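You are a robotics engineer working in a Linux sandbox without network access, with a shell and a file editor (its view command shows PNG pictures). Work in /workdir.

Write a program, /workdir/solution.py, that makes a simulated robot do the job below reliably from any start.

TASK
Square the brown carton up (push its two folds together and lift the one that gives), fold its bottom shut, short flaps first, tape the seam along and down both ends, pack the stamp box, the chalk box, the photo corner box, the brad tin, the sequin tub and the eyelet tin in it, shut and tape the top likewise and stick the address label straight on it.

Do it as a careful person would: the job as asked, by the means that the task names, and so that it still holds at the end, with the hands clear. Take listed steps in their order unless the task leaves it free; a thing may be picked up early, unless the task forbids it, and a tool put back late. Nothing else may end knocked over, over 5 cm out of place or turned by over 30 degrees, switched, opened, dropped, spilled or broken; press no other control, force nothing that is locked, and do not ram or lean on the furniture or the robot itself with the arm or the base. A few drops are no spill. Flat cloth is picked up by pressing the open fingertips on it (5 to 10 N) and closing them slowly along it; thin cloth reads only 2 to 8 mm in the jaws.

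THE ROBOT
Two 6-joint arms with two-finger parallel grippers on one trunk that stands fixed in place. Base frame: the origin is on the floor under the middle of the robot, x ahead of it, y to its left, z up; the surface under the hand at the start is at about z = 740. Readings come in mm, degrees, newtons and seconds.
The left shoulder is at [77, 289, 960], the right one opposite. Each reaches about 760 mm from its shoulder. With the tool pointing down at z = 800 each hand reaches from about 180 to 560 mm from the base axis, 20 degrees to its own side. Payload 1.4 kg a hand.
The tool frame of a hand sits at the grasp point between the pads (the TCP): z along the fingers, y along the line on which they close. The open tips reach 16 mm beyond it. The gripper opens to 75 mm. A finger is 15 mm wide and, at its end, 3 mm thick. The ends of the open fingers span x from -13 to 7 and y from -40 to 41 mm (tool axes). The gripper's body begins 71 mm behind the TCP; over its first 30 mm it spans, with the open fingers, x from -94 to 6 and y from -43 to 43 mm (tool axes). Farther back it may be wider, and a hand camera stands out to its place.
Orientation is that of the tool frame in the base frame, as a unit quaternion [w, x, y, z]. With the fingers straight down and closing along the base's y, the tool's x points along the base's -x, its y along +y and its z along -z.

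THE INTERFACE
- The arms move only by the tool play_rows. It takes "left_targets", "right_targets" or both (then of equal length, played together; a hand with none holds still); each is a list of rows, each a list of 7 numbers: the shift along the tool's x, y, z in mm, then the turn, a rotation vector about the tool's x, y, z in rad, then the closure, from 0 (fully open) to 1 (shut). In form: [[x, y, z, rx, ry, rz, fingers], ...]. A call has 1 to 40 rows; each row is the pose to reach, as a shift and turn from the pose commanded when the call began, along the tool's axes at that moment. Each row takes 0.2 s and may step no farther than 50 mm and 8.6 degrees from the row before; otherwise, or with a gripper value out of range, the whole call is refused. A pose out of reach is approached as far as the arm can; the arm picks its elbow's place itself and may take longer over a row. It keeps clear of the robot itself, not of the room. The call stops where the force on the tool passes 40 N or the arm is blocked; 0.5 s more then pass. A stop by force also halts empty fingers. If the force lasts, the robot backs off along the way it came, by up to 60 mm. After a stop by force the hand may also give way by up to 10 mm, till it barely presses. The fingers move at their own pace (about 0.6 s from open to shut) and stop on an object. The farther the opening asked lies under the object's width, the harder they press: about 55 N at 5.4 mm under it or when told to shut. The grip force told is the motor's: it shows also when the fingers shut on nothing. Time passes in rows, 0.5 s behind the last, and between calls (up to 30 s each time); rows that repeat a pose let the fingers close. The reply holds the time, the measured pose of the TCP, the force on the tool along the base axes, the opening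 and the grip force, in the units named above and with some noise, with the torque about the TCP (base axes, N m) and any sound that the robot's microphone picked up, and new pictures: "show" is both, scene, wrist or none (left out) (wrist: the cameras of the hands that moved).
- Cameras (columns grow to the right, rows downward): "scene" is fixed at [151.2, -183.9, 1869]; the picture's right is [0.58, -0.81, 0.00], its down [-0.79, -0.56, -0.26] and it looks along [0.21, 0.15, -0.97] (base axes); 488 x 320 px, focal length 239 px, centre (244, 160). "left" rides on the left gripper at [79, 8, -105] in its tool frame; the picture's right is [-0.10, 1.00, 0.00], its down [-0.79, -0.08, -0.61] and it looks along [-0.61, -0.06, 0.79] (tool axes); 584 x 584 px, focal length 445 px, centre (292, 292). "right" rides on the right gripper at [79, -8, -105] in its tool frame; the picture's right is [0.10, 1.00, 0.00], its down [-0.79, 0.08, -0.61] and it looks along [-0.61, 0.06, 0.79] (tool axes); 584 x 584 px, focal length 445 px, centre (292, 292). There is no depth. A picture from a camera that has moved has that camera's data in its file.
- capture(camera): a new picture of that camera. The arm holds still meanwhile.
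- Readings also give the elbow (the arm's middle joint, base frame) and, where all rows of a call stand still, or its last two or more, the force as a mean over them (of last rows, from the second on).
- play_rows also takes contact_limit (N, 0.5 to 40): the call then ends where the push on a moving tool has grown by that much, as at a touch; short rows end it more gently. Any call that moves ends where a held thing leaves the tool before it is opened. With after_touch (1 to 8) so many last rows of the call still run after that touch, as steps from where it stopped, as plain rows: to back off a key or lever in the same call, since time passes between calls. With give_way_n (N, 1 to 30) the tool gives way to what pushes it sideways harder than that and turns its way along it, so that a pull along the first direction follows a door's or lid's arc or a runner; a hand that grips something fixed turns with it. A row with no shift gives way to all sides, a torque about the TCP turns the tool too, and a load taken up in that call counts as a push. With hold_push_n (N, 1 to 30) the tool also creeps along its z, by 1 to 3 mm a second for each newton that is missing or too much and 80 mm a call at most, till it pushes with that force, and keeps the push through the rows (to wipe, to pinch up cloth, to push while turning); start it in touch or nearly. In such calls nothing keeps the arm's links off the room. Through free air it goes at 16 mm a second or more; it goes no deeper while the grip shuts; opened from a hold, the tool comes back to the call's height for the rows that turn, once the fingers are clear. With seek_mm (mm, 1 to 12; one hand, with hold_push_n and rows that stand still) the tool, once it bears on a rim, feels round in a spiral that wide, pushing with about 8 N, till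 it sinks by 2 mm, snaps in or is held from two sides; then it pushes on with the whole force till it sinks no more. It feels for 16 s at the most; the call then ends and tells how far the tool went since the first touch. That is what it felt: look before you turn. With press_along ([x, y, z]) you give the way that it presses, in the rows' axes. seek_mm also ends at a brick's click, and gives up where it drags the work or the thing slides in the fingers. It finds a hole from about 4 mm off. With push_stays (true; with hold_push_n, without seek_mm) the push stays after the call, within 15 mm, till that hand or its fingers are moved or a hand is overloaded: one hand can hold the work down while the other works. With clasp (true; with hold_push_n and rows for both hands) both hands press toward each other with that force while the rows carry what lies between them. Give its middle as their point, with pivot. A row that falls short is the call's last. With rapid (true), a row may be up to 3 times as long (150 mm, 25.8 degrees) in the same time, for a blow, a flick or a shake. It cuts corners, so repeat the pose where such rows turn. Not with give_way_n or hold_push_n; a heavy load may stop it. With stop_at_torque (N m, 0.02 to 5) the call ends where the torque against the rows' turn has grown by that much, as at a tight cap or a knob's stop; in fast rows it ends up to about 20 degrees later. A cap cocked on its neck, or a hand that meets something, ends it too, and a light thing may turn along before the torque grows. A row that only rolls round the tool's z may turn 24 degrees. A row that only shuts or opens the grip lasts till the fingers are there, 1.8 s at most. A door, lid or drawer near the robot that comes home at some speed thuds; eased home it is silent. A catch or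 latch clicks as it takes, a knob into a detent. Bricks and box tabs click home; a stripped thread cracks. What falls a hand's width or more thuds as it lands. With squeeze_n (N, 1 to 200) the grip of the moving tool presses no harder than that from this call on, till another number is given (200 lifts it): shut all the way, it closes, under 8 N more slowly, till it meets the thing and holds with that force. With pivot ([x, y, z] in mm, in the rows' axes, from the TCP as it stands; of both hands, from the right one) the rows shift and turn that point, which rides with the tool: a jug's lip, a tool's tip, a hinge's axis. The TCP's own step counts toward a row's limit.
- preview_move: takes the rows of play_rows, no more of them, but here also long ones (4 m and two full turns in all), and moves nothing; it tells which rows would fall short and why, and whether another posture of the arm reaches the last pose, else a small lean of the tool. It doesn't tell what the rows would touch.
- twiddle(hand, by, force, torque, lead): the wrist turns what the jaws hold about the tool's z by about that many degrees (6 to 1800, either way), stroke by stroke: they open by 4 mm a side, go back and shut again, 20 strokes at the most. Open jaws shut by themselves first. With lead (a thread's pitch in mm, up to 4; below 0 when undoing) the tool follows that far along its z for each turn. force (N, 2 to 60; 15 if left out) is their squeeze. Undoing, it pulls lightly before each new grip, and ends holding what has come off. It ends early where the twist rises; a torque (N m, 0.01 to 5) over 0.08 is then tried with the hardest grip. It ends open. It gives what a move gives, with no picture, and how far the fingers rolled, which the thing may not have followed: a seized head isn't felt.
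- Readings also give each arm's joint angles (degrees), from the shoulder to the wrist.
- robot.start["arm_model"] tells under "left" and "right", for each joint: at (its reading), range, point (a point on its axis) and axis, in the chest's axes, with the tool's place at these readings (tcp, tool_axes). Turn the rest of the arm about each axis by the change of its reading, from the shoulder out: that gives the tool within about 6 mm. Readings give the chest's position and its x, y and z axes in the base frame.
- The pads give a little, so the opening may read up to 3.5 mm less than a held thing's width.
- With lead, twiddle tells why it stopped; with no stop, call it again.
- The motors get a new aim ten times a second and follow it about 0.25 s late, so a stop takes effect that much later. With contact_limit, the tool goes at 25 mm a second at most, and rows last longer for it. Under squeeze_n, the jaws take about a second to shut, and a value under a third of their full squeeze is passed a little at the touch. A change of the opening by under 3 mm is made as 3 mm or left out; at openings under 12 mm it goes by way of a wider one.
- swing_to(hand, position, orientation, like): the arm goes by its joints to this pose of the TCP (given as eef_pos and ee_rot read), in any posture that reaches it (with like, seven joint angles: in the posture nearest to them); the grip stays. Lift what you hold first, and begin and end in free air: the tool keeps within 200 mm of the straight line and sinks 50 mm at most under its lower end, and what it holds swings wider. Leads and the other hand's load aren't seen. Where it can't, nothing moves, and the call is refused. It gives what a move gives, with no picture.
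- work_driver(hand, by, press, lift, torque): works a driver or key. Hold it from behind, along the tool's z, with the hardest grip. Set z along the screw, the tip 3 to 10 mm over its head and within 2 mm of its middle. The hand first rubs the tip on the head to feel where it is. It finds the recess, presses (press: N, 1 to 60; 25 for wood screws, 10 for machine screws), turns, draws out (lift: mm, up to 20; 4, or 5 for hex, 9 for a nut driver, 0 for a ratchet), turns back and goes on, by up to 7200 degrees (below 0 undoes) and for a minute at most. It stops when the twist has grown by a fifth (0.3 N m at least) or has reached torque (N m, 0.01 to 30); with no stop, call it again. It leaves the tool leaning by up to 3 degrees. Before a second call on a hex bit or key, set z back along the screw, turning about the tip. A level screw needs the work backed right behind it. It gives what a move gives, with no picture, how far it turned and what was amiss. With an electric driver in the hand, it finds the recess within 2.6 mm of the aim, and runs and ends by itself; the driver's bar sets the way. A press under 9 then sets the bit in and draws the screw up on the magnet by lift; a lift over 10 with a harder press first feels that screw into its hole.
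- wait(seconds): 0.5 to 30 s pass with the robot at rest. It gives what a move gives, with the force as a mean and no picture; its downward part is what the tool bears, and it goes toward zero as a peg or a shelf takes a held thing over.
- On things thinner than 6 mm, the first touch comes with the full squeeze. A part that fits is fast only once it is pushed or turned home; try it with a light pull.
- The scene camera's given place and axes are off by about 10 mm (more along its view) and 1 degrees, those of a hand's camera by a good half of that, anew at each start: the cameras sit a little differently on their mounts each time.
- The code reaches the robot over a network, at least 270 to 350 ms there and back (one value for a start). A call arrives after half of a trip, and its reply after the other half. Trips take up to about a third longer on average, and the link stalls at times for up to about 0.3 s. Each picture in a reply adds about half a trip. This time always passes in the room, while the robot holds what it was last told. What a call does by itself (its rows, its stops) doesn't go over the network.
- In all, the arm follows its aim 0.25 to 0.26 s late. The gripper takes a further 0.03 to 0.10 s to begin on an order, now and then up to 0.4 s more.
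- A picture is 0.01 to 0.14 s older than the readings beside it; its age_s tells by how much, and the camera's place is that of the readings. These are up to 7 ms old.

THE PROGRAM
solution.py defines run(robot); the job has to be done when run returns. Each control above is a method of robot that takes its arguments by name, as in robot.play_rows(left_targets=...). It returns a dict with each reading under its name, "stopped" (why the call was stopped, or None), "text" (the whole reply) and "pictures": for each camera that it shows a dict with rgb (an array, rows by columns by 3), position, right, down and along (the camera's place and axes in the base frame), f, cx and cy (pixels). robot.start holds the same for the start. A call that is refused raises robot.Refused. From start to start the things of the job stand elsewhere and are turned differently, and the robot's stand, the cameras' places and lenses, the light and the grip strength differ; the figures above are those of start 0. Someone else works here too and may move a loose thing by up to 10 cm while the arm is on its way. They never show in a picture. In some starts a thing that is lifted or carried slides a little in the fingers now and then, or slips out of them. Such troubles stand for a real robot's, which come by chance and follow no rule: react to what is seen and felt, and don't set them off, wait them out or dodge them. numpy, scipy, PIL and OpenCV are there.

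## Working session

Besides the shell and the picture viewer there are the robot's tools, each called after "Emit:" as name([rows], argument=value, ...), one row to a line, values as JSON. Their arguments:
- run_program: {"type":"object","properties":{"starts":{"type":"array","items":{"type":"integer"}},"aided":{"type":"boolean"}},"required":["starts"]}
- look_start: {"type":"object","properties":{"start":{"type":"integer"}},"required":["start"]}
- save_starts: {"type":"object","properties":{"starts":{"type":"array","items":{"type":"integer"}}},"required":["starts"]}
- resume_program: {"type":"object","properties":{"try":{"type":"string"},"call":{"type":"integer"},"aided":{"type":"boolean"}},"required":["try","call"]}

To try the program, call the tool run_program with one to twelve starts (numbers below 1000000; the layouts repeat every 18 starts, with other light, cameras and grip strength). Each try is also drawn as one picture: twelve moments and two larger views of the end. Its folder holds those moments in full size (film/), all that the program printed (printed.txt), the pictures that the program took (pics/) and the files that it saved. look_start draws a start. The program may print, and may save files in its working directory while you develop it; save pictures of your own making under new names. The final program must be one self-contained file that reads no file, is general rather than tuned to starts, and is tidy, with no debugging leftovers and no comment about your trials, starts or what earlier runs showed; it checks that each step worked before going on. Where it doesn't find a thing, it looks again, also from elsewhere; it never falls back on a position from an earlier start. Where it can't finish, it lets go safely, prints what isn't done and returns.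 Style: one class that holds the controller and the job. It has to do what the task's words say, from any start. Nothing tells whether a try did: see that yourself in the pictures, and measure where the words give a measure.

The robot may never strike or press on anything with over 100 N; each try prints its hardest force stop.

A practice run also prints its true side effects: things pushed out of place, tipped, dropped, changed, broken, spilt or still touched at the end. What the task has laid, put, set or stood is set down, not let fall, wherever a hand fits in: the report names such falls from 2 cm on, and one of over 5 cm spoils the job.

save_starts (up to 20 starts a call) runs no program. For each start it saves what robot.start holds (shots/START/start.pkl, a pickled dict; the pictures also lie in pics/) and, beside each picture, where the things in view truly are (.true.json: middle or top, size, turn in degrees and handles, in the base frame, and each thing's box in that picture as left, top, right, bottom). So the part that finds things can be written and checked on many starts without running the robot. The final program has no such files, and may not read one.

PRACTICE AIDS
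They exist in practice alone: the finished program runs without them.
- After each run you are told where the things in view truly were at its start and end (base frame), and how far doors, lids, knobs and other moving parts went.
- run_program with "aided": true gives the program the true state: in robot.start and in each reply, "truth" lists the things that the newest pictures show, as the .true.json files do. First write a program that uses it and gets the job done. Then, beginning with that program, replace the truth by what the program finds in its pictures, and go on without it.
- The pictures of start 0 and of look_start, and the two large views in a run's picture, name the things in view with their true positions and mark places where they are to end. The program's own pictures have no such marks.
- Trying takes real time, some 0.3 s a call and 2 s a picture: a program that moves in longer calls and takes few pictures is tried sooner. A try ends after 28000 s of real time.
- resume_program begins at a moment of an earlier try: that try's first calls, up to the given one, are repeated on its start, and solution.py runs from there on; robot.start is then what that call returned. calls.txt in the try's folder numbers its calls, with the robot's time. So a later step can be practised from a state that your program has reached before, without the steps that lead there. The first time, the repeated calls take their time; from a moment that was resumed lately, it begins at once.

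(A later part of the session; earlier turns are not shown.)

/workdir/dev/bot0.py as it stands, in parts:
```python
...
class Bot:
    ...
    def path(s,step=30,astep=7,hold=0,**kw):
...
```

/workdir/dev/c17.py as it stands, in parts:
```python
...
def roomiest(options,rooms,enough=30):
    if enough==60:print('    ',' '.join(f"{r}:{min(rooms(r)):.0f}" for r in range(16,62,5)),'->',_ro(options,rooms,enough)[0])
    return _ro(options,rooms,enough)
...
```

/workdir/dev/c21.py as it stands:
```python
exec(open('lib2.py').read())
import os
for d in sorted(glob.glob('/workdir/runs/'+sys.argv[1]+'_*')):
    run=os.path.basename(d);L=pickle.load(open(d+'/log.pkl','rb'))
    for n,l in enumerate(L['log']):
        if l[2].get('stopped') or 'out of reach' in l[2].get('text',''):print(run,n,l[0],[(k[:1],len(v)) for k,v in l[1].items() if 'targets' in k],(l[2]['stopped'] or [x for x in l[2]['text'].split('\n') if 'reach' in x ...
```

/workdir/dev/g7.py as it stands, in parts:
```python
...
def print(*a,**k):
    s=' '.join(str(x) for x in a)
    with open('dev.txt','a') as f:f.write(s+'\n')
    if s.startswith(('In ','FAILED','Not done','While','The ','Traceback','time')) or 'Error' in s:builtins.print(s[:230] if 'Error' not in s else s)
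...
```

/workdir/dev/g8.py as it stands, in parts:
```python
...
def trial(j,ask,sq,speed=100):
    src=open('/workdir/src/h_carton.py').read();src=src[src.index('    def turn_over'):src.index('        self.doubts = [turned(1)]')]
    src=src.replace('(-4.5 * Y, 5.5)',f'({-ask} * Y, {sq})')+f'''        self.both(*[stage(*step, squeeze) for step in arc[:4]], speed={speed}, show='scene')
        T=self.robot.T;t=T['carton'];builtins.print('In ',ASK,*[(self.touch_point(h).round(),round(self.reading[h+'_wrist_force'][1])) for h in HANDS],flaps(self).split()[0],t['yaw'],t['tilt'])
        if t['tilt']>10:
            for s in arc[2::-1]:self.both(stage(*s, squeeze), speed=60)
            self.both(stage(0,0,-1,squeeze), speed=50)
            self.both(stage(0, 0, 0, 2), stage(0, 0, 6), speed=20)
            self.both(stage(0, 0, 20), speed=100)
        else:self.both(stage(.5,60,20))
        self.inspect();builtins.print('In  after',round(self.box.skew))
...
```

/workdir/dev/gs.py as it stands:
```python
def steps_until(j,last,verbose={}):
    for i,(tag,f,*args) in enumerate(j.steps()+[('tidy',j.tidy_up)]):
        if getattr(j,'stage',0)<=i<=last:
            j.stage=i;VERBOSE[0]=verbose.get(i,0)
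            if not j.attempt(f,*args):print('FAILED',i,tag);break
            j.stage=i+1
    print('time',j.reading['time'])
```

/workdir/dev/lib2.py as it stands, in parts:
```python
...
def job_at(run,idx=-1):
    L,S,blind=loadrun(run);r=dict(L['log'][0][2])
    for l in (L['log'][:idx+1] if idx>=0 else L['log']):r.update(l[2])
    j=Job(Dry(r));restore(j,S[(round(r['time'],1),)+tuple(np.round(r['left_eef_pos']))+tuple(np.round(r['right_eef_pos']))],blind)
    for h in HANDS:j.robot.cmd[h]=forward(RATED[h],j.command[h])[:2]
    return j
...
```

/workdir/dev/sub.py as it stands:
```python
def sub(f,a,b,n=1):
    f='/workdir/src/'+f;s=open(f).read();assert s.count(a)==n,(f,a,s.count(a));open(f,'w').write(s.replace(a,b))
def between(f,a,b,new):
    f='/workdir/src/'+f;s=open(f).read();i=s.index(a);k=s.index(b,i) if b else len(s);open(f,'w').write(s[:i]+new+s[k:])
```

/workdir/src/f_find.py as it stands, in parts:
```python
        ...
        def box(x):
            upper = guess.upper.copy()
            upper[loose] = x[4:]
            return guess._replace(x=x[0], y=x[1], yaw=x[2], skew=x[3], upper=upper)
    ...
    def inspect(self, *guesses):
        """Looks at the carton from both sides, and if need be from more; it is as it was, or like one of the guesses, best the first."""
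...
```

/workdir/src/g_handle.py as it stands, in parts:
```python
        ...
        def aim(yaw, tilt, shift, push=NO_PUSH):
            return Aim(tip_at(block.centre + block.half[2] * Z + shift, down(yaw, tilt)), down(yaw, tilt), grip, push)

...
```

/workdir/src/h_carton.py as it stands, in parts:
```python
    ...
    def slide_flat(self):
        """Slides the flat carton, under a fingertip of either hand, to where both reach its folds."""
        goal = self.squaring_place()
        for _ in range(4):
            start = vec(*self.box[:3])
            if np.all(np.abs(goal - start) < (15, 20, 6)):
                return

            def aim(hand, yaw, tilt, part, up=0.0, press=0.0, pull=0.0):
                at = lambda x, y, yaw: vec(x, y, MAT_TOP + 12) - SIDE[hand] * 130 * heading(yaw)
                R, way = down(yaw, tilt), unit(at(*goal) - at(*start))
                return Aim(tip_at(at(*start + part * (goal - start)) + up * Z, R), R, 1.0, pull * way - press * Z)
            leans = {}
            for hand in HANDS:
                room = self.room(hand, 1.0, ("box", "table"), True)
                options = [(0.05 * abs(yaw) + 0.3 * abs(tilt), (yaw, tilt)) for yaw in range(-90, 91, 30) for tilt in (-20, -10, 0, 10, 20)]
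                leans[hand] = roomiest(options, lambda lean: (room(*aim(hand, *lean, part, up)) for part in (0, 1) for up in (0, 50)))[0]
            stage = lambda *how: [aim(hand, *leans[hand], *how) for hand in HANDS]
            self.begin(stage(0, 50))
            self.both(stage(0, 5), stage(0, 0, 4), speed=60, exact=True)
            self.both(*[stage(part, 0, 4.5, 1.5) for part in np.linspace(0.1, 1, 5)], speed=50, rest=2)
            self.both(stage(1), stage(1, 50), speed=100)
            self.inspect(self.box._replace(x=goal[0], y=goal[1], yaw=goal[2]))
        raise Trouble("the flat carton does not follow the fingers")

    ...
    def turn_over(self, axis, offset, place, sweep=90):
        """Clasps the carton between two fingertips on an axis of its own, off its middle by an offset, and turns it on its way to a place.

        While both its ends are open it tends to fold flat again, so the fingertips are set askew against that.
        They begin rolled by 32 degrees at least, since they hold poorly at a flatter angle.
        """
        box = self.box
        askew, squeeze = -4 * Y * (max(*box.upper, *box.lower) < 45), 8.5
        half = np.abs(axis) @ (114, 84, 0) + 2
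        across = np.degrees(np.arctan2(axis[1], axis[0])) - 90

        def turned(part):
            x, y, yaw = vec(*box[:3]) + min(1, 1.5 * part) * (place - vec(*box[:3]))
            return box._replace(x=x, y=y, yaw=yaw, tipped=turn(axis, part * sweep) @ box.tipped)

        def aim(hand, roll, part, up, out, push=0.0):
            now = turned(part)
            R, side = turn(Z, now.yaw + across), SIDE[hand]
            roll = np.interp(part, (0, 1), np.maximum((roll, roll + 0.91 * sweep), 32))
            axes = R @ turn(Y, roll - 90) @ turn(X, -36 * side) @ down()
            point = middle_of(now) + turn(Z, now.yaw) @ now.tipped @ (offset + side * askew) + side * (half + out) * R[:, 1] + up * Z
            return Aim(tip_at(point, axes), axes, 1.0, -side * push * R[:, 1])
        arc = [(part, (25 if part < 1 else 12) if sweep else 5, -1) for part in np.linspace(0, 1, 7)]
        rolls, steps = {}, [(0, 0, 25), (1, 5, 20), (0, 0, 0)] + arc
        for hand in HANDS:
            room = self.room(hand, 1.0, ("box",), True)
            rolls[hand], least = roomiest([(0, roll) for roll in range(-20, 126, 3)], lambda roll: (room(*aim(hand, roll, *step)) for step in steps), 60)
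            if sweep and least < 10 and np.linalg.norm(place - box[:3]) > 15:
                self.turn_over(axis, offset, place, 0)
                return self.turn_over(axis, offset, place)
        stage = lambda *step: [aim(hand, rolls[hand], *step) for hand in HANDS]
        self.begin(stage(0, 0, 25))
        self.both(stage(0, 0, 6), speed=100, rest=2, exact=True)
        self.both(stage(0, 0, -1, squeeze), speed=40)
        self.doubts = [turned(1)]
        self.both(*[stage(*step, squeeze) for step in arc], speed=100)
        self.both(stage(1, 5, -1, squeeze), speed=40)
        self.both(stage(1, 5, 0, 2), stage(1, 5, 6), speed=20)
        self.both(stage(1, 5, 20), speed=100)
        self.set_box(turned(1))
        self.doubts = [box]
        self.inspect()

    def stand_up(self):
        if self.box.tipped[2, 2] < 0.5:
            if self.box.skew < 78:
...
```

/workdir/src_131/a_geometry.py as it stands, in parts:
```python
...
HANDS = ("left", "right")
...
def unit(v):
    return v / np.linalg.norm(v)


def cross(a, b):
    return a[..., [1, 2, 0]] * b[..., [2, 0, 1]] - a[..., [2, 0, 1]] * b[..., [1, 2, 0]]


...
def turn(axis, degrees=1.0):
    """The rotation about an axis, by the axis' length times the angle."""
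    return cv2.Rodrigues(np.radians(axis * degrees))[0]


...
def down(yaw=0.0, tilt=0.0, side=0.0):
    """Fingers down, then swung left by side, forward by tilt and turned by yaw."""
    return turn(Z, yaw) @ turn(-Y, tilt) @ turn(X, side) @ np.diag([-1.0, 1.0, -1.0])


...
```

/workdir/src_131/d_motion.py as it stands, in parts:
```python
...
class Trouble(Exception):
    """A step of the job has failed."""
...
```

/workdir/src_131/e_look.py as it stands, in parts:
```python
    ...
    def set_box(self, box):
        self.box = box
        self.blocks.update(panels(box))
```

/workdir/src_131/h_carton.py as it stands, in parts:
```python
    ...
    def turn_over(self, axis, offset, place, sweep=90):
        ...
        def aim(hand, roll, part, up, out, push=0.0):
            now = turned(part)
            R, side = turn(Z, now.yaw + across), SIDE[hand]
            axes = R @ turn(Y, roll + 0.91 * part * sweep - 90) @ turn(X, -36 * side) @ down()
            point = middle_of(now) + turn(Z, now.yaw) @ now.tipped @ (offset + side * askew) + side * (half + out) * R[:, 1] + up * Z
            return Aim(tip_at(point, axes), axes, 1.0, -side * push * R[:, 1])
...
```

```bash
cd /workdir/dev; cat c16.py; cat c17.py; cat /tmp/t3.txt | cut -c1-260 | grep -c TROUBLE; wc -l /tmp/t3.txt
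```

```text
exec(open('lib2.py').read())
import re,os
_ld=loadrun
for d in sorted(glob.glob('/workdir/runs/13[01]_*')):
    run=os.path.basename(d);t=open(d+'/dev.txt').read();m=re.search(r'stand_up (\d+)-(\d+)',t);a,b=int(m[1]),int(m[2]);X_=_ld(run);loadrun=lambda r:X_;L=X_[0]
    two=[n for n in range(a,b) if 'left_targets' in L['log'][n][1] and 'right_targets' in L['log'][n][1]]
    n=[n for n in two if len(L['log'][n][1]['left_targets'])>18][0];j0=job_at(run,n-1);j1=job_at(run,n);j2=job_at(run,b)
    print(run,b-a,'x',round(j0.box.x),'skew',round(j0.box.skew),round(j2.box.skew),*[j0.miss(h).round() for h in HANDS],'|',*[j1.miss(h).round() for h in HANDS],*[np.round(j0.reading[h+'_wrist_force']) for h in HANDS])
    print('      roll',[round(np.degrees(np.arctan2(-j0.aim[h].R[2,2],j0.aim[h].R[0,2]))) for h in HANDS],end='')
exec(open('lib2.py').read())
import re,os
_ld=loadrun;_ro=roomiest
class Stop(Exception):pass
def roomiest(options,rooms,enough=30):
    if enough==60:print('    ',' '.join(f"{r}:{min(rooms(r)):.0f}" for r in range(16,62,5)),'->',_ro(options,rooms,enough)[0])
    return _ro(options,rooms,enough)
def stop(*a):raise Stop
Job.begin=stop
for run in('131_start69','131_start68','131_start64','131_start56'):
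    t=open(f'/workdir/runs/{run}/dev.txt').read();X_=_ld(run);loadrun=lambda r:X_;L=X_[0]
    for step in('stand_up','turn_upright'):
        m=re.search(step+r' (\d+)-(\d+)',t);a,b=int(m[1]),int(m[2])
        for n in([a] if step=='stand_up' else [a,[n for n in range(a,b) if L['log'][n][0]=='capture' and L['log'][n+1][0]=='play_rows'][0]+1]):
            j=job_at(run,n);print(run,step,vec(*j.box[:3]))
            try:getattr(j,step)()
            except Stop:pass
0
54 /tmp/t3.txt
```

```bash
cd /workdir/dev; grep -n "stand_up\|turn_upright" ../runs/137_start88/dev.txt | cut -c1-200 | head; grep -n "q" ../runs/137_start88/dev.txt | sed -n 1,6p | cut -c1-200; cat g7.py; cat > c23.py <<'EOF'
exec(open('lib2.py').read())
import re,os
_ld=loadrun
for d in sorted(glob.glob('/workdir/runs/'+sys.argv[1]+'_*')):
    run=os.path.basename(d);t=open(d+'/dev.txt').read();X_=_ld(run);loadrun=lambda r:X_;L=X_[0];o=[]
    for n,l in enumerate(L['log']):
        if n>34 and 'left_targets' in l[1] and 'right_targets' in l[1] and len(l[1]['left_targets'])>=8:
            try:j0=job_at(run,n-1);j1=job_at(run,n)
            except KeyError:continue
            if abs(np.linalg.norm(j0.aim['left'].push)-8.5)>.01:continue
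            ax=unit(j0.aim['right'].push);
            def roll(j,h):
                a=unit(j.aim['right'].push);f=cross(a,Z);z=j.aim[h].R[:,2];return round(np.degrees(np.arctan2(-z[2],z@f)))
            o.append(f"{n}:"+'/'.join(f"{roll(j0,h)}>{roll(j1,h)}" for h in HANDS))
    print(run[9:],*o[:7])
EOF
export OMP_NUM_THREADS=1; python c23.py 131 > /tmp/a1 & python c23.py 137 > /tmp/a2; wait; cat /tmp/a1 /tmp/a2
```

```text
15:stand_up 112-126
101:In turn_upright, the carton is not as it should be.
110:In turn_upright, the carton is not as it should be.
119:In turn_upright, the carton is not as it should be.
124:turn_upright 349-480
7:clear_away['sequin tub'] 58-72
9:  [85] box [411.  47. -90.   3.] [0. 0. 0. 0.] q0.99 err[2.9 1.2 0. ] -0.2 W2/178 B0/-/-0/0 T0/-/-/0
11:  [97] box [412.  59. -92.  26.] [0. 0. 0. 0.] q0.98 err[2.8 0.1 0. ] -1.2 W25/155 B0/0/0/0 T0/-/-/0
12:  [112] box [407.   9. -93.  88.] [0. 0. 0. 0.] q0.95 err[ 0.6 -4.6  0. ] -0.0 W88/92 B0/0/-/0 T-/-/-/0
13:square_up 74-112
14:  [126] box [505.  12. -87.  88.] [0. 0. 0. 0.] q0.97 err[ 0.2 -2.1 -1. ] 0.2 W89/- B0/0/0/-0 T-/-/1/-
import builtins
def print(*a,**k):
    s=' '.join(str(x) for x in a)
    with open('dev.txt','a') as f:f.write(s+'\n')
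    if s.startswith(('In ','FAILED','Not done','While','The ','Traceback','time')) or 'Error' in s:builtins.print(s[:230] if 'Error' not in s else s)
def gun_err(j,tag):
    if 'truth' not in j.reading:return
    j.note(j.robot.capture(camera='scene'));t=j.robot.T.get('red tape gun')
    if t and t['n']==j.robot.n and 'handles' in t:
        p,R=j.pose('left');h=j.held['left'];G=R@h.axes;o=p+R@h.origin
        print('  gun',tag,'handle',(t['handles'][0]-o)@G,'middle',(t['centre']-o)@G-GUN_MIDDLE,'tilt',t['tilt'])
    t=j.robot.T.get('carton')
    if t and t['n']==j.robot.n:
        e=min((t['centre']-panels(j.box)[f'box wall {k}'].centre for k in(1,3)),key=np.linalg.norm);print('  boxoff',tag,e@turn(Z,j.box.yaw),round(wrap(t['yaw']-j.box.yaw,180),1))
_roll=Job.roll
def roll(j,*a,**k):
    _roll(j,*a,**k);print('   ',j.robot.n,a[1:3],j.roller().round(),j.steering.round(),np.round(j.reading['left_wrist_force']@turn(Z,j.box.yaw)))
    if a[1:3] in((-131,-44),(-80,12),(80,12)):gun_err(j,a[1])
Job.roll=roll
_bl=Job.is_taped
def bl(j):b=_bl(j);print('  taped',b);return b
Job.is_taped=bl
_cf=Job.crack_folds
def cf(j,d):print('  crack',d);return _cf(j,d)
Job.crack_folds=cf
_li=Job.look_inside
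def li(j):_li(j);print('  inside',[n for n in ITEMS if n in j.blocks and within(plan_of(j.box),j.blocks[n].centre[:2])])
Job.look_inside=li
_fl=Job.find_laid_label
def fl(j):p=_fl(j);print('  label',p if p is None else np.r_[(vec(*p[:2],0)-top_of(j.box))@turn(Z,j.box.yaw)[:,:2],p[2]-j.box.yaw]);return p
Job.find_laid_label=fl
_bd=Job.bend
def bd(j,*a):
    g=_bd(j,*a);l=[x[2] for x in j.robot.log[-6:] if x[0]=='play_rows'];print('  bend',a,g,'calls',[round(max(r['left_width'],0) if 'left_targets' in k else r['right_width']) for n,k,r in j.robot.log[-6:] if n=='play_rows']);return g
Job.bend=bd
def experiment(j):
    steps_until(j,27)
    if j.stage<27:j.attempt(j.tidy_up)
_hf=Job.hold_flaps
def hf(j,*a):
    try:_hf(j,*a)
    finally:print('  held',(j.touch_point('right')-top_of(j.box))@turn(Z,j.box.yaw),vec(*a),'place',j.taping_place)
Job.hold_flaps=hf
54 210:25>107/25>107 389:88>88/55>55 401:25>107/25>107 413:28>110/25>107
55 106:28>110/31>113 287:88>88/55>55 299:31>113/34>116 311:28>110/28>110
56 129:28>110/34>116 309:88>88/55>55 321:31>113/34>116 333:31>113/43>125
57 219:25>107/28>110 408:88>88/55>55 420:28>110/31>113 432:28>110/28>110
63 176:25>107/31>113 354:88>88/55>55 366:31>113/34>116 378:31>113/31>113
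64 172:28>110/28>110 352:85>85/55>55 364:31>113/31>113 376:31>113/28>110
65 157:28>110/31>113 338:88>88/55>55 350:31>113/34>116 362:31>113/31>113
66 169:28>110/31>113 349:88>88/55>55 361:31>113/34>116 373:31>113/43>125
67 185:28>110/34>116 433:19>101/22>104 445:34>116/43>125
68 172:22>104/22>104 593:25>107/22>104 605:28>110/28>110
69 106:22>104/19>101 152:22>104/19>101 198:22>104/19>101 244:22>104/19>101 290:22>104/19>101 336:22>104/19>101 382:22>104/19>101
71 160:28>110/28>110 339:91>91/55>55 351:31>113/31>113 363:28>110/28>110
72 143:32>98/32>62 339:97>97/55>55 351:32>62/32>74 367:32>95/32>74
73 106:32>62/32>62 137:100>100/79>79 149:32>62/32>62 180:34>116/32>62 359:94>94/55>55 371:32>62/32>71 383:32>62/32>62
74 129:32>62/34>116 311:94>94/55>55 323:32>68/34>116 335:94>94/91>91 446:32>62/49>131
76 141:32>62/32>62 172:32>62/32>62 203:94>94/91>91 215:32>62/32>62 246:34>116/32>62 449:88>88/55>55 461:34>116/32>86
77 177:32>62/32>101 366:97>97/55>55 378:32>62/32>86 390:32>104/32>89
78 152:32>62/32>62 183:103>103/88>88 195:32>62/34>116 226:115>115/115>115 238:32>62/32>62 269:112>112/112>112 281:32>62/32>62
79 151:32>62/32>62 182:94>94/91>91 194:32>62/32>62 225:100>100/94>94 237:32>62/32>62 268:94>94/97>97 280:32>62/34>116
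80 118:32>62/32>62 149:103>103/103>103 161:32>62/32>62 192:85>85/94>94 204:76>76/85>85 216:32>62/32>62 247:88>88/79>79
86 170:32>62/32>62 201:32>62/32>62 232:32>62/32>62 411:32>62/32>62 423:32>62/32>62
87 148:32>62/32>62 327:32>62/32>62 343:32>62/32>62
88 119:32>62/32>62 356:88>88/55>55 368:32>62/32>65 399:32>62/32>62 430:32>62/32>62 461:32>62/32>62 473:34>116/32>62ALL:28: RuntimeWarning: invalid value encountered in divide
Traceback (most recent call last):
  File "/workdir/dev/c23.py", line 14, in <module>
    o.append(f"{n}:"+'/'.join(f"{roll(j0,h)}>{roll(j1,h)}" for h in HANDS))
                     ~~~~~~~~^^^^^^^^^^^^^^^^^^^^^^^^^^^^^^^^^^^^^^^^^^^^^
  File "/workdir/dev/c23.py", line 14, in <genexpr>
    o.append(f"{n}:"+'/'.join(f"{roll(j0,h)}>{roll(j1,h)}" for h in HANDS))
                                              ~~~~^^^^^^
  File "/workdir/dev/c23.py", line 13, in roll
    a=unit(j.aim['right'].push);f=cross(a,Z);z=j.aim[h].R[:,2];return round(np.degrees(np.arctan2(-z[2],z@f)))
                                                                      ~~~~~^^^^^^^^^^^^^^^^^^^^^^^^^^^^^^^^^^^
ValueError: cannot convert float NaN to integer
```

```bash
cd /workdir/dev; for r in 87 86 73 77 72; do echo $r; sed -n '/tape_seam/,/turn_upright [0-9]/p' ../runs/137_start$r/dev.txt | grep -v "^    " | tail -5 | cut -c1-150; done; echo; for r in 54 55 56; do sed -n '/tape_seam/,/turn_upright [0-9]/p' ../runs/131_start$r/dev.txt | grep -v "^    " | sed -n 1,5p | cut -c1-150; done; python - <<'EOF'
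from sub import *
sub('h_carton.py',"""            roll = np.interp(part, (0, 1), np.maximum((roll, roll + 0.91 * sweep), 32))
            axes = R @ turn(Y, roll - 90) @ turn(X, -36 * side) @ down()
""","""            axes = R @ turn(Y, roll + 0.91 * part * sweep - 90) @ turn(X, -36 * side) @ down()
""")
EOF
OMP_NUM_THREADS=1 python c17.py
```

```text
87
tape_seam 248-320
  [338] box [444.  10.  -1.  91.] [90. 90. 90. 90.] q0.90 err[ 21.5  -2.8 -18. ] -0.1 W88/92 B94/90/90/90 T1/-/-/1
  [350] box [440.  10.  -2.  92.] [90. 90. 90. 90.] q0.98 err[  0.4  -1.5 -79. ] -0.0 W88/92 B93/90/90/90 T1/-/0/-0
turn_upright 320-350
86
tape_seam 332-404
  [418] box [442.   8.  -1.  88.] [90. 90. 90. 90.] q0.90 err[ 20.9  -2.  -12.6] -1.1 W88/92 B94/90/90/90 T1/-/1/-
  [430] box [438.  13.  -2.  92.] [90. 90. 90. 90.] q0.99 err[  0.6   0.9 -79. ] -0.6 W88/92 B94/90/90/90 T1/-/0/-
turn_upright 404-430
73
tape_seam 279-352
  [366] box [389.  11.   1.  88.] [90. 90. 90. 90.] q0.98 err[ 0.6 -3.  -1. ] 0.3 W88/92 B94/91/90/90 T1/-/-/-0
  [378] box [398.   6.  -0.  90.] [90. 90. 90. 90.] q0.90 err[ 17.2  -4.7 -16.6] -1.2 W88/92 B94/91/90/90 T1/-/-/-
  [390] box [404.  12.   1.  92.] [90. 90. 90. 90.] q0.98 err[  0.1  -2.3 -79. ] -0.1 W88/92 B94/90/90/90 T1/-/-/-
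turn_upright 352-390
77
tape_seam 287-359
  [373] box [392.  11.   2.  88.] [90. 90. 90. 90.] q0.98 err[ 2.1  0.7 -1. ] 0.2 W88/92 B95/90/90/90 T1/-/1/0
  [385] box [398.   7.  -1.  89.] [90. 90. 90. 90.] q0.90 err[ 19.8  -2.6 -15.2] -1.7 W88/92 B95/90/90/90 T1/-/-/1
  [397] box [383.  13.   1.  93.] [90. 90. 90. 90.] q0.98 err[  0.7  -0.3 -79. ] 0.2 W88/92 B94/90/90/90 T1/-/-0/0
turn_upright 359-397
72
tape_seam 258-332
  [346] box [393.  12.   2.  88.] [90. 90. 90. 90.] q0.99 err[ 0.9  1.2 -1. ] 0.3 W88/92 B94/90/90/90 T1/0/0/0
  [362] box [394.   8.  -1.  89.] [90. 90. 90. 90.] q0.89 err[ 17.6  -1.7 -14.5] -0.7 W88/92 B94/90/90/90 T1/-/0/2
  [374] box [386.  13.   1.  92.] [90. 90. 90. 90.] q0.99 err[ -0.1   1.2 -79. ] -0.2 W88/92 B94/-/90/90 T1/-/0/-0
turn_upright 332-374

tape_seam 309-382
  [396] box [392.  10.   2.  88.] [90. 90. 90. 90.] q0.98 err[ 0.5 -0.2 -1. ] 0.2 W88/92 B94/90/90/90 T1/-/-/0
  [408] box [383.  14.  -0.  88.] [90. 90. 90. 90.] q0.98 err[-1.3  4.3  4.3] 89.8 W88/92 B93/-/90/90 T1/1/1/0
  [420] box [379.  13.  -0.  88.] [90. 90. 90. 90.] q0.99 err[0.2 0.6 0. ] -0.0 W88/92 B-/90/90/90 T1/1/1/0
turn_upright 382-420
tape_seam 205-280
  [294] box [391.   8.   1.  89.] [90. 90. 90. 90.] q0.98 err[ 1.1 -4.1 -1. ] -0.2 W89/91 B92/90/90/90 T1/-/1/-
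  [306] box [389.  12.   1.  89.] [90. 90. 90. 90.] q0.98 err[-0.9 -1.3  3.6] -89.3 W89/91 B91/90/90/90 T1/1/1/-0
  [318] box [386.  12.  -1.  88.] [90. 90. 90. 90.] q0.98 err[ 0.1 -1.9  0. ] -0.9 W89/91 B-/90/90/90 T1/1/1/-0
turn_upright 280-318
tape_seam 228-302
  [316] box [391.   9.   2.  88.] [90. 90. 90. 90.] q0.99 err[ 1.5 -1.8 -1. ] 0.9 W88/92 B93/90/90/90 T1/-/1/0
  [328] box [387.  14.  -0.  88.] [90. 90. 90. 90.] q0.98 err[-0.8  2.4  4.8] -89.5 W88/92 B92/90/90/90 T1/1/1/0
  [340] box [385.  12.   1.  88.] [90. 90. 90. 90.] q0.99 err[ 1.3 -0.6  0. ] 0.8 W88/92 B90/90/90/90 T1/1/1/0
turn_upright 302-340
131_start69 stand_up [466.7  13.  -91.1]
     16:0 21:26 26:18 31:-15 36:-41 41:-77 46:-105 51:-115 56:-125 61:-135 -> 22
     16:13 21:32 26:7 31:-33 36:-78 41:-92 46:-103 51:-114 56:-124 61:-135 -> 19
131_start69 turn_upright [453.4  38.4  30.9]
     16:16 21:32 26:37 31:32 36:8 41:-28 46:-63 51:-96 56:-107 61:-118 -> 28
     16:53 21:64 26:50 31:26 36:-10 41:-43 46:-84 51:-95 56:-106 61:-117 -> 22
131_start69 turn_upright [429.5  14.1   1.2]
     16:21 21:43 26:52 31:50 36:24 41:-15 46:-67 51:-78 56:-90 61:-101 -> 28
     16:38 21:56 26:58 31:42 36:16 41:-35 46:-66 51:-77 56:-89 61:-101 -> 22
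131_start68 stand_up [458.5   7.1 -93. ]
     16:10 21:26 26:11 31:-23 36:-52 41:-98 46:-108 51:-118 56:-128 61:-139 -> 22
     16:-24 21:22 26:25 31:-10 36:-39 41:-86 46:-96 51:-107 56:-118 61:-128 -> 22
131_start68 turn_upright [454.6  43.1  30.6]
     16:16 21:33 26:41 31:25 36:1 41:-38 46:-85 51:-99 56:-110 61:-121 -> 25
     16:53 21:62 26:67 31:44 36:21 41:-15 46:-48 51:-87 56:-98 61:-110 -> 22
131_start68 turn_upright [430.   11.8   0.2]
     16:29 21:50 26:60 31:43 36:16 41:-28 46:-71 51:-82 56:-93 61:-105 -> 28
     16:19 21:51 26:59 31:59 36:36 41:7 46:-55 51:-70 56:-82 61:-93 -> 28
131_start64 stand_up [406.2   7.9 -92.2]
     16:-43 21:6 26:24 31:19 36:-10 41:-30 46:-50 51:-72 56:-96 61:-137 -> 28
     16:-46 21:2 26:20 31:15 36:-16 41:-38 46:-63 51:-94 56:-127 61:-137 -> 28
131_start64 turn_upright [408.3  14.6  27.3]
     16:5 21:7 26:4 31:3 36:2 41:2 46:-15 51:-37 56:-60 61:-87 -> 19
     16:5 21:7 26:4 31:3 36:2 41:2 46:3 51:5 56:8 61:14 -> 85
     16:25 21:42 26:51 31:55 36:54 41:54 46:56 51:58 56:64 61:71 -> 55
131_start64 turn_upright [387.8   7.4   2.3]
     16:15 21:26 26:35 31:43 36:34 41:14 46:-17 51:-38 56:-61 61:-87 -> 31
     16:23 21:41 26:49 31:55 36:34 41:13 46:-18 51:-42 56:-69 61:-109 -> 31
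131_start56 stand_up [395.5   4.9 -93.5]
     16:-45 21:2 26:21 31:16 36:-13 41:-32 46:-53 51:-75 56:-99 61:-138 -> 28
     16:-85 21:-31 26:3 31:12 36:17 41:-12 46:-32 51:-54 56:-77 61:-106 -> 34
131_start56 turn_upright [400.8  13.5  28.5]
     16:4 21:-2 26:-5 31:-7 36:-8 41:-7 46:-19 51:-40 56:-63 61:-90 -> 16
     16:4 21:-2 26:-5 31:-7 36:-8 41:-7 46:-7 51:-5 56:-2 61:5 -> 88
     16:21 21:31 26:40 31:50 36:54 41:54 46:56 51:58 56:64 61:71 -> 55
131_start56 turn_upright [390.9   9.2   1.9]
     16:16 21:28 26:37 31:47 36:31 41:11 46:-19 51:-40 56:-64 61:-90 -> 31
     16:15 21:30 26:40 31:50 36:56 41:37 46:17 51:-13 56:-34 61:-57 -> 34
```

```bash
cd /workdir/dev; python - <<'EOF'
from sub import *
sub('h_carton.py',"""            axes = R @ turn(Y, roll + 0.91 * part * sweep - 90) @ turn(X, -36 * side) @ down()
""","""            roll += 0.91 * part * sweep + (1 - part) * max(0, 31 - roll)
            axes = R @ turn(Y, roll - 90) @ turn(X, -36 * side) @ down()
""")
sub('h_carton.py',"They begin rolled by 32 degrees at least, since they hold poorly at a flatter angle.","It turns as they roll, which they begin at 31 degrees or more, since they hold poorly at a flatter angle.")
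sub('h_carton.py',"""        rolls, steps = {}, [(0, 0, 25), (1, 5, 20), (0, 0, 0)] + arc
""","""        rolls, steps = {}, [(0, 0, 25), (1, 5, 20), (0, 0, 0)] + arc
        options = [(2.5 * max(0, 31 - roll), roll) for roll in range(22 if sweep else 31, 126, 3)]
""")
sub('h_carton.py',"roomiest([(0, roll) for roll in range(-20, 126, 3)], lambda","roomiest(options, lambda")
sub('h_carton.py',"""        self.set_box(turned(1))
        self.doubts = [box]
        self.inspect()
""","""        self.set_box(turned(1))
        self.doubts = [box, self.box._replace(tipped=box.tipped)]
        self.inspect(self.box, self.doubts[1])
        if not np.allclose(self.box.tipped, turned(1).tipped):
            raise Trouble("the carton has not turned with the fingers")
""")
EOF
cat gs.py mk2.sh; sed -i 's/for r in range(16,62,5))/for r in range(22,40,3))/' c17.py; OMP_NUM_THREADS=1 python c17.py | paste -sd' ' | sed 's/131_/\n/g; s/  */ /g'; grep -n "stand_up [0-9]\|turn_upright [0-9]\|square_up [0-9]" ../runs/131_start6[789]/dev.txt
```

```text
def steps_until(j,last,verbose={}):
    for i,(tag,f,*args) in enumerate(j.steps()+[('tidy',j.tidy_up)]):
        if getattr(j,'stage',0)<=i<=last:
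            j.stage=i;VERBOSE[0]=verbose.get(i,0)
            if not j.attempt(f,*args):print('FAILED',i,tag);break
            j.stage=i+1
    print('time',j.reading['time'])
#!/bin/bash
cd /workdir/dev; cat ../src/[a-y]_*.py dev2.py "$@" > /workdir/solution.py; python3 -m py_compile /workdir/solution.py

start69 stand_up [466.7 13. -91.1] 22:36 25:23 28:9 31:-15 34:-30 37:-47 -> 22 22:27 25:12 28:-14 31:-33 34:-58 37:-84 -> 22 
start69 turn_upright [453.4 38.4 30.9] 22:42 25:42 28:42 31:32 34:18 37:3 -> 28 22:68 25:55 28:41 31:26 34:11 37:-16 -> 25 
start69 turn_upright [429.5 14.1 1.2] 22:62 25:62 28:62 31:50 34:35 37:19 -> 28 22:64 25:59 28:54 31:42 34:28 37:9 -> 28 
start68 stand_up [458.5 7.1 -93. ] 22:29 25:16 28:1 31:-23 34:-40 37:-59 -> 22 22:43 25:29 28:15 31:-10 34:-27 37:-46 -> 22 
start68 turn_upright [454.6 43.1 30.6] 22:44 25:44 28:39 31:25 34:11 37:-15 -> 28 22:76 25:71 28:58 31:44 34:31 37:16 -> 28 
start68 turn_upright [430. 11.8 0.2] 22:67 25:62 28:58 31:43 34:27 37:10 -> 28 22:68 25:68 28:64 31:59 34:46 37:31 -> 31 
start64 stand_up [406.2 7.9 -92.2] 22:41 25:41 28:30 31:19 34:7 37:-14 -> 25 22:35 25:35 28:27 31:15 34:3 37:-20 -> 28 
start64 turn_upright [408.3 14.6 27.3] 22:3 25:3 28:3 31:3 34:2 37:2 -> 31 22:3 25:3 28:3 31:3 34:2 37:2 -> 85 22:44 25:49 28:55 31:55 34:54 37:54 -> 55 
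start64 turn_upright [387.8 7.4 2.3] 22:43 25:43 28:43 31:43 34:42 37:30 -> 31 22:57 25:57 28:57 31:55 34:43 37:30 -> 31 
start56 stand_up [395.5 4.9 -93.5] 22:38 25:38 28:28 31:16 34:5 37:-17 -> 25 22:12 25:12 28:12 31:12 34:18 37:13 -> 34 
start56 turn_upright [400.8 13.5 28.5] 22:-7 25:-7 28:-7 31:-7 34:-7 37:-8 -> 31 22:-7 25:-7 28:-7 31:-7 34:-7 37:-8 -> 88 22:32 25:38 28:44 31:50 34:54 37:54 -> 55 
start56 turn_upright [390.9 9.2 1.9] 22:47 25:47 28:47 31:47 34:39 37:27 -> 31 22:50 25:50 28:50 31:50 34:57 37:53 -> 34
../runs/131_start67/dev.txt:19:square_up 98-178
../runs/131_start67/dev.txt:21:stand_up 178-192
../runs/131_start67/dev.txt:122:turn_upright 426-452
../runs/131_start68/dev.txt:18:square_up 94-165
../runs/131_start68/dev.txt:20:stand_up 165-179
../runs/131_start68/dev.txt:250:turn_upright 586-612
../runs/131_start69/dev.txt:13:square_up 61-99
../runs/131_start69/dev.txt:75:stand_up 99-389
../runs/131_start69/dev.txt:154:turn_upright 605-631
```

```bash
cd /workdir/dev; sed -i 's/(2.5 \* max(0, 31 - roll), roll)/(4 * max(0, 31 - roll), roll)/' ../src/h_carton.py; cat > g11.py <<'EOF'
def experiment(j):
    steps_until(j,13 if j.stage>11 else 9)
EOF
./mk2.sh gs.py g7.py g11.py; tail -32 dev2.py
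```

```text
def fit_box(j,V,g,w):
    b,q=_fit_box(j,V,g,w);j.lastq=q
    if q<.9:print(f'    fit n{len(V)} wide{int(w)} q{q:.2f}',vec(*b[:3],b.skew),b.upper)
    return b,q
Job.fit_box=fit_box
def flaps(j):
    T=j.robot.T;f=lambda n:f"{T[n]['now']:.0f}" if n in T and T[n]['n']>j.robot.n-3 else '-'
    return 'W'+f('left wall')+'/'+f('back wall')+' B'+'/'.join(f(s+' bottom flap') for s in('left','right','front','back'))+' T'+'/'.join(f(s+' top flap') for s in('left','right','front','back'))
_inspect=Job.inspect
def inspect(j,*g):
    _inspect(j,*g);T=j.robot.T;b=j.box;e=''
    if 'carton' in T and T['carton']['n']>j.robot.n-3:
        t=T['carton'];e=min((panels(b)[f'box wall {k}'].centre-t['centre'] for k in(1,3)),key=np.linalg.norm);e=f"err{e} {wrap(b.yaw-t['yaw'],180):.1f}"
    print(f'  [{j.robot.n}] box',vec(*b[:3],b.skew).round(),b.upper.round(),f'q{j.lastq:.2f}',e,flaps(j))
Job.inspect=inspect
def say(j,tag,hands=HANDS):print(f'  [{j.robot.n}] {tag}',*[f"{h[0]} e{j.miss(h).round()} F{np.round(j.reading[h+'_wrist_force'])} w{j.width(h):.0f}" for h in hands])
_attempt=Job.attempt
def attempt(j,step,*a):
    n=j.robot.n
    try:return _attempt(j,step,*a)
    finally:
        if j.robot.n>n:print(f"{step.__name__}{[x for x in a if isinstance(x,str)] or ''} {n}-{j.robot.n}")
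Job.attempt=attempt
_play=Job.play
VERBOSE=[0]
def play(j,paths,**k):
    if not VERBOSE[0]:return _play(j,paths,**k)
    try:_play(j,paths,show='scene',**k)
    finally:
        t=j.robot.T.get('carton',{})
        print(f'  [{j.robot.n}]',*[f"{h[0]}{j.touch_point(h).round()} e{j.miss(h).round()} F{np.round(j.reading[h+'_wrist_force'])}".replace('.','').replace('  ',' ') for h in paths],flaps(j) if VERBOSE[0]>1 else flaps(j).split()[0],*([t['centre'],t['yaw'],t['tilt']] if t.get('n')==j.robot.n else []))
Job.play=play
```

Emit:
resume_program(try="131_start69", call=99, aided=true)

```text
start 69: the program ran to its end; ended at 288 s after 14 calls; force stops 0; side effects: none; picture: runs/138_start69/film.png
truly, at the start (base frame, mm): brown carton middle [472.0, 37.0, 743.0], turned -79.0 degrees; stamp box middle [415.0, -396.0, 755.0], turned -94.0 degrees; brown carton inside top [429.0, 29.0, 825.0], turned -79.0 degrees; chalk box middle [637.0, -282.0, 751.0], turned 91.0 degrees; photo corner box middle [495.0, -282.0, 757.0], turned -118.0 degrees; brad tin middle [481.0, -530.0, 752.0], turned -146.0 degrees; sequin tub middle [560.0, -465.0, 759.0], turned -102.0 degrees; eyelet tin middle [629.0, 436.0, 755.0], turned -117.0 degrees; address label middle [685.0, -430.0, 815.0], turned -74.0 degrees; brown carton back bottom flap middle [412.0, -137.0, 753.0], turned to 0.0 degrees (shut 90.0, open 0.0); brown carton left bottom flap middle [381.0, 51.0, 750.0], turned to 0.0 degrees (shut 90.0, open 0.0); brown carton front bottom flap middle [383.0, 20.0, 743.0], turned to 0.0 degrees (shut 90.0, open 0.0); brown carton back wall middle [502.0, -120.0, 753.0], turned to 178.0 degrees (shut 90.0, open 0.0); brown carton left wall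 middle [467.0, 67.0, 750.0], turned to 2.0 degrees (shut 90.0, open 0.0); brown carton back top flap middle [592.0, -103.0, 753.0], turned to 0.0 degrees (shut 90.0, open 0.0); brown carton left top flap middle [553.0, 83.0, 750.0], turned to 0.0 degrees (shut 90.0, open 0.0)
truly, at the end (base frame, mm): brown carton middle [351.0, 14.0, 871.0], turned -91.0 degrees; stamp box middle [415.0, -396.0, 755.0], turned -94.0 degrees; brown carton inside top [433.0, 14.0, 917.0], turned -91.0 degrees; brad tin middle [481.0, -530.0, 752.0], turned -146.0 degrees; eyelet tin middle [629.0, 436.0, 755.0], turned -117.0 degrees; address label middle [685.0, -430.0, 815.0], turned -74.0 degrees; brown carton right bottom flap middle [431.0, -98.0, 960.0], turned to -0.0 degrees (shut 90.0, open 0.0); brown carton front bottom flap middle [351.0, 14.0, 963.0], turned to 0.2 degrees (shut 90.0, open 0.0); brown carton left bottom flap middle [434.0, 126.0, 960.0], turned to 0.0 degrees (shut 90.0, open 0.0); brown carton right wall middle [432.0, -98.0, 872.0], turned to 90.1 degrees (shut 90.0, open 0.0); brown carton left wall middle [435.0, 126.0, 872.0], turned to 90.1 degrees (shut 90.0, open 0.0); brown carton back bottom flap middle [514.0, 13.0, 964.0], turned to 0.0 degrees (shut 90.0, open 0.0); brown carton right top flap middle [433.0, -98.0, 785.0], turned to -0.0 degrees (shut 90.0, open 0.0); brown carton back wall middle [515.0, 13.0, 873.0], turned to 89.9 degrees (shut 90.0, open 0.0); brown carton front top flap middle [353.0, 14.0, 780.0], turned to 1.1 degrees (shut 90.0, open 0.0); brown carton left top flap middle [435.0, 125.0, 785.0], turned to 1.2 degrees (shut 90.0, open 0.0)
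truly, parts that move: brown carton back bottom flap turns from 90 (shut) to 0 (open) degrees: 0 at the start, 0 to 0 on the way, 0 at the end; brown carton left bottom flap turns from 90 (shut) to 0 (open) degrees: 0 at the start, 0 to 0 on the way, 0 at the end; brown carton front bottom flap turns from 90 (shut) to 0 (open) degrees: 0 at the start, 0 to 0.2 on the way, 0.2 at the end; brown carton back wall turns from 90 (shut) to 0 (open) degrees: 178 at the start, 89 to 178 on the way, 89.9 at the end; brown carton left wall turns from 90 (shut) to 0 (open) degrees: 2 at the start, 2 to 91 on the way, 90.1 at the end; brown carton back top flap turns from 90 (shut) to 0 (open) degrees: 0 at the start, 0 to 0 on the way, 0 at the end; brown carton left top flap turns from 90 (shut) to 0 (open) degrees: 0 at the start, 0 to 1.2 on the way, 1.2 at the end; brown carton right bottom flap turns from 90 (shut) to 0 (open) degrees: -0 at the start, -0 to -0 on the way, -0 at the end
time 286.5
```

Emit:
resume_program(try="131_start67", call=426, aided=true)

```text
start 67: the program ran to its end; ended at 1274 s after 38 calls; force stops 0; side effects: none; picture: runs/139_start67/film.png
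truly, at the start (base frame, mm): brown carton middle [425.0, 170.0, 743.0], turned -90.0 degrees; stamp box middle [331.0, -165.0, 756.0], turned -69.0 degrees; brown carton inside top [380.0, 170.0, 825.0], turned -90.0 degrees; chalk box middle [490.0, -179.0, 751.0], turned -44.0 degrees; photo corner box middle [358.0, -383.0, 757.0], turned -137.0 degrees; brad tin middle [370.0, -288.0, 752.0], turned 91.0 degrees; sequin tub middle [595.0, -206.0, 759.0], turned 71.0 degrees; eyelet tin middle [623.0, 488.0, 755.0], turned -158.0 degrees; address label middle [545.0, -308.0, 815.0], turned -90.0 degrees; brown carton left bottom flap middle [338.0, 200.0, 750.0], turned to 0.0 degrees (shut 90.0, open 0.0); brown carton front bottom flap middle [334.0, 170.0, 743.0], turned to 0.0 degrees (shut 90.0, open 0.0); brown carton left wall middle [425.0, 200.0, 750.0], turned to 2.0 degrees (shut 90.0, open 0.0); brown carton back bottom flap middle [334.0, 10.0, 753.0], turned to 0.0 degrees (shut 90.0, open 0.0); brown carton right bottom flap middle [338.0, -20.0, 746.0], turned to -0.0 degrees (shut 90.0, open 0.0); brown carton back wall middle [425.0, 10.0, 753.0], turned to 178.0 degrees (shut 90.0, open 0.0); brown carton right wall middle [425.0, -20.0, 746.0], turned to 2.0 degrees (shut 90.0, open 0.0)
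truly, at the end (base frame, mm): brown carton middle [385.0, -72.0, 794.0], turned 179.0 degrees; stamp box middle [457.0, -409.0, 755.0], turned -180.0 degrees; chalk box middle [281.0, -324.0, 751.0], turned -91.0 degrees; sequin tub middle [419.0, -354.0, 759.0], turned -167.0 degrees; eyelet tin middle [623.0, 488.0, 755.0], turned -158.0 degrees; address label middle [545.0, -308.0, 815.0], turned -90.0 degrees; brown carton back top flap middle [380.0, 92.0, 885.0], turned to -0.1 degrees (shut 90.0, open 0.0); brown carton front top flap middle [385.0, -71.0, 885.0], turned to 1.1 degrees (shut 90.0, open 0.0); brown carton right top flap middle [271.0, 11.0, 881.0], turned to 1.2 degrees (shut 90.0, open 0.0); brown carton back wall middle [380.0, 92.0, 794.0], turned to 92.4 degrees (shut 90.0, open 0.0); brown carton right wall middle [270.0, 12.0, 794.0], turned to 87.6 degrees (shut 90.0, open 0.0); brown carton left top flap middle [493.0, 9.0, 881.0], turned to 0.9 degrees (shut 90.0, open 0.0); brown carton right bottom flap middle [311.0, 13.0, 747.0], turned to 89.8 degrees (shut 90.0, open 0.0); brown carton back bottom flap middle [379.0, 51.0, 743.0], turned to 90.0 degrees (shut 90.0, open 0.0); brown carton front bottom flap middle [385.0, -31.0, 743.0], turned to 90.1 degrees (shut 90.0, open 0.0); brown carton left wall middle [494.0, 9.0, 794.0], turned to 87.6 degrees (shut 90.0, open 0.0)
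truly, parts that move: brown carton left bottom flap turns from 90 (shut) to 0 (open) degrees: 0 at the start, -0.8 to 148.5 on the way, 89.8 at the end; brown carton front bottom flap turns from 90 (shut) to 0 (open) degrees: 0 at the start, -1.8 to 90.3 on the way, 90.1 at the end; brown carton left wall turns from 90 (shut) to 0 (open) degrees: 2 at the start, 2 to 135 on the way, 87.6 at the end; brown carton back bottom flap turns from 90 (shut) to 0 (open) degrees: 0 at the start, -1.6 to 90.3 on the way, 90 at the end; brown carton right bottom flap turns from 90 (shut) to 0 (open) degrees: -0 at the start, -0 to 147.4 on the way, 89.8 at the end; brown carton back wall turns from 90 (shut) to 0 (open) degrees: 178 at the start, 45 to 178 on the way, 92.4 at the end; brown carton right wall turns from 90 (shut) to 0 (open) degrees: 2 at the start, 2 to 135 on the way, 87.6 at the end; brown carton back top flap turns from 90 (shut) to 0 (open) degrees: 0 at the start, -0.1 to 1.7 on the way, -0.1 at the end
time 1272.5
```

```bash
cd /workdir/dev; cut -c1-140 ../runs/139_start67/dev.txt; sed -n '/^stand_up/,/^fold_short/p' ../runs/137_start88/dev.txt | cut -c1-140; OMP_NUM_THREADS=1 python c21.py 137 | cut -c1-420
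```

```text
state 1.0 /workdir/runs/131_start67/states2.pkl
  [14] box [389.  10.   0.  88.] [90. 90. 90. 90.] q0.98 err[-0.4 -1.9 -1. ] 0.4 W88/92 B90/90/90/90 T1/-/-/-
    fit n2 wide0 q0.87 [370.7  13.9  -0.1  90.7] [90. 90. 90. 90.]
  [26] box [387.  15.  -1.  87.] [90. 90. 90. 90.] q0.87 err[-1.7  2.3  8.2] -89.5 W88/92 B90/-/-/90 T1/-/1/-0
    fit n2 wide0 q0.88 [396.5   9.6   0.   89. ] [90. 90. 90. 90.]
  [38] box [381.   8.  -0.  88.] [90. 90. 90. 90.] q0.88 err[-0.7 -1.9  0. ] 0.7 W-/92 B-/90/-/- T1/1/1/-0
turn_upright 0-38
time 1272.5
stand_up 112-126
  [139] box [404.   5. -54.  78.] [0. 0. 0. 0.] q0.98 err[10.1 -2.3 -1. ] 6.0 W82/- B0/0/0/-0 T1/-/-/-
  [150] box [401.   9. -55.  80.] [0. 0. 0. 0.] q0.98 err[ 7.6 -1.4 -1. ] 4.6 W82/98 B0/0/0/-0 T-/-/-/-
  [161] box [401.  11. -54.  77.] [0. 0. 0. 0.] q0.98 err[ 9.3 -0.7 -1. ] 6.0 W81/- B0/0/0/0 T1/-/-/-
  [172] box [409.  12. -53.  77.] [0. 0. 0. 0.] q0.96 err[10.7 -1.6 -1. ] 5.9 W81/99 B0/0/0/-0 T-/-/-/-
  [183] box [398.   9. -58.  79.] [0. 0. 0. 0.] q0.98 err[ 2.3  3.8 -1. ] 1.9 W82/- B0/0/0/0 T1/-/-/-
In fold_short_flaps, the carton does not follow the fingers.
  [194] box [400.   7. -57.  81.] [0. 0. 0. 0.] q0.99 err[ 6.3 -1.8 -1. ] 3.0 W82/- B0/0/0/0 T1/-/-/-
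  bend (0, 42.0, 7) True calls [45, 3, 3, 3, 38, 38]
  bend (2, 42.0, 7) True calls [45, 3, 3, 3, 37, 37]
  [213] box [405.   5. -54.  79.] [12.  0.  9.  0.] q0.99 err[ 9.8  1.7 -1. ] 4.7 W83/- B14/15/-2/-1 T1/-/-/-
  [226] box [408.   3. -53.  83.] [87.  0. 87.  0.] q0.95 err[ 8.1  1.1 -1. ] 5.7 W88/92 B95/87/-1/-1 T-/-/-/-
fold_short_flaps 126-226
137_start72 214 play_rows [('r', 6)] right hand out of reach, approached as far as the arm can: row 1 (row 1: the arm can't take that pose from this posture; short by 0.0 mm and 3.0 degre
137_start77 204 play_rows [('r', 6)] right hand out of reach, approached as far as the arm can: row 1 (row 1: the arm can't take that pose from this posture; short by 0.0 mm and 3.0 degre
137_start89 729 play_rows [('l', 15), ('r', 15)] stopped in row 15 (right hand): the force on the tool passed its limit at 40 N (the readings are from after the stop); the commanded pose is now the m
```

```bash
cd /workdir; cat src/*.py > solution.py; python -m py_compile solution.py; wc solution.py; grep -n "open(\|pickle\|truth" solution.py | head; cp solution.py dev/final_a.py
```

```text
  2223  14923 119162 solution.py
```

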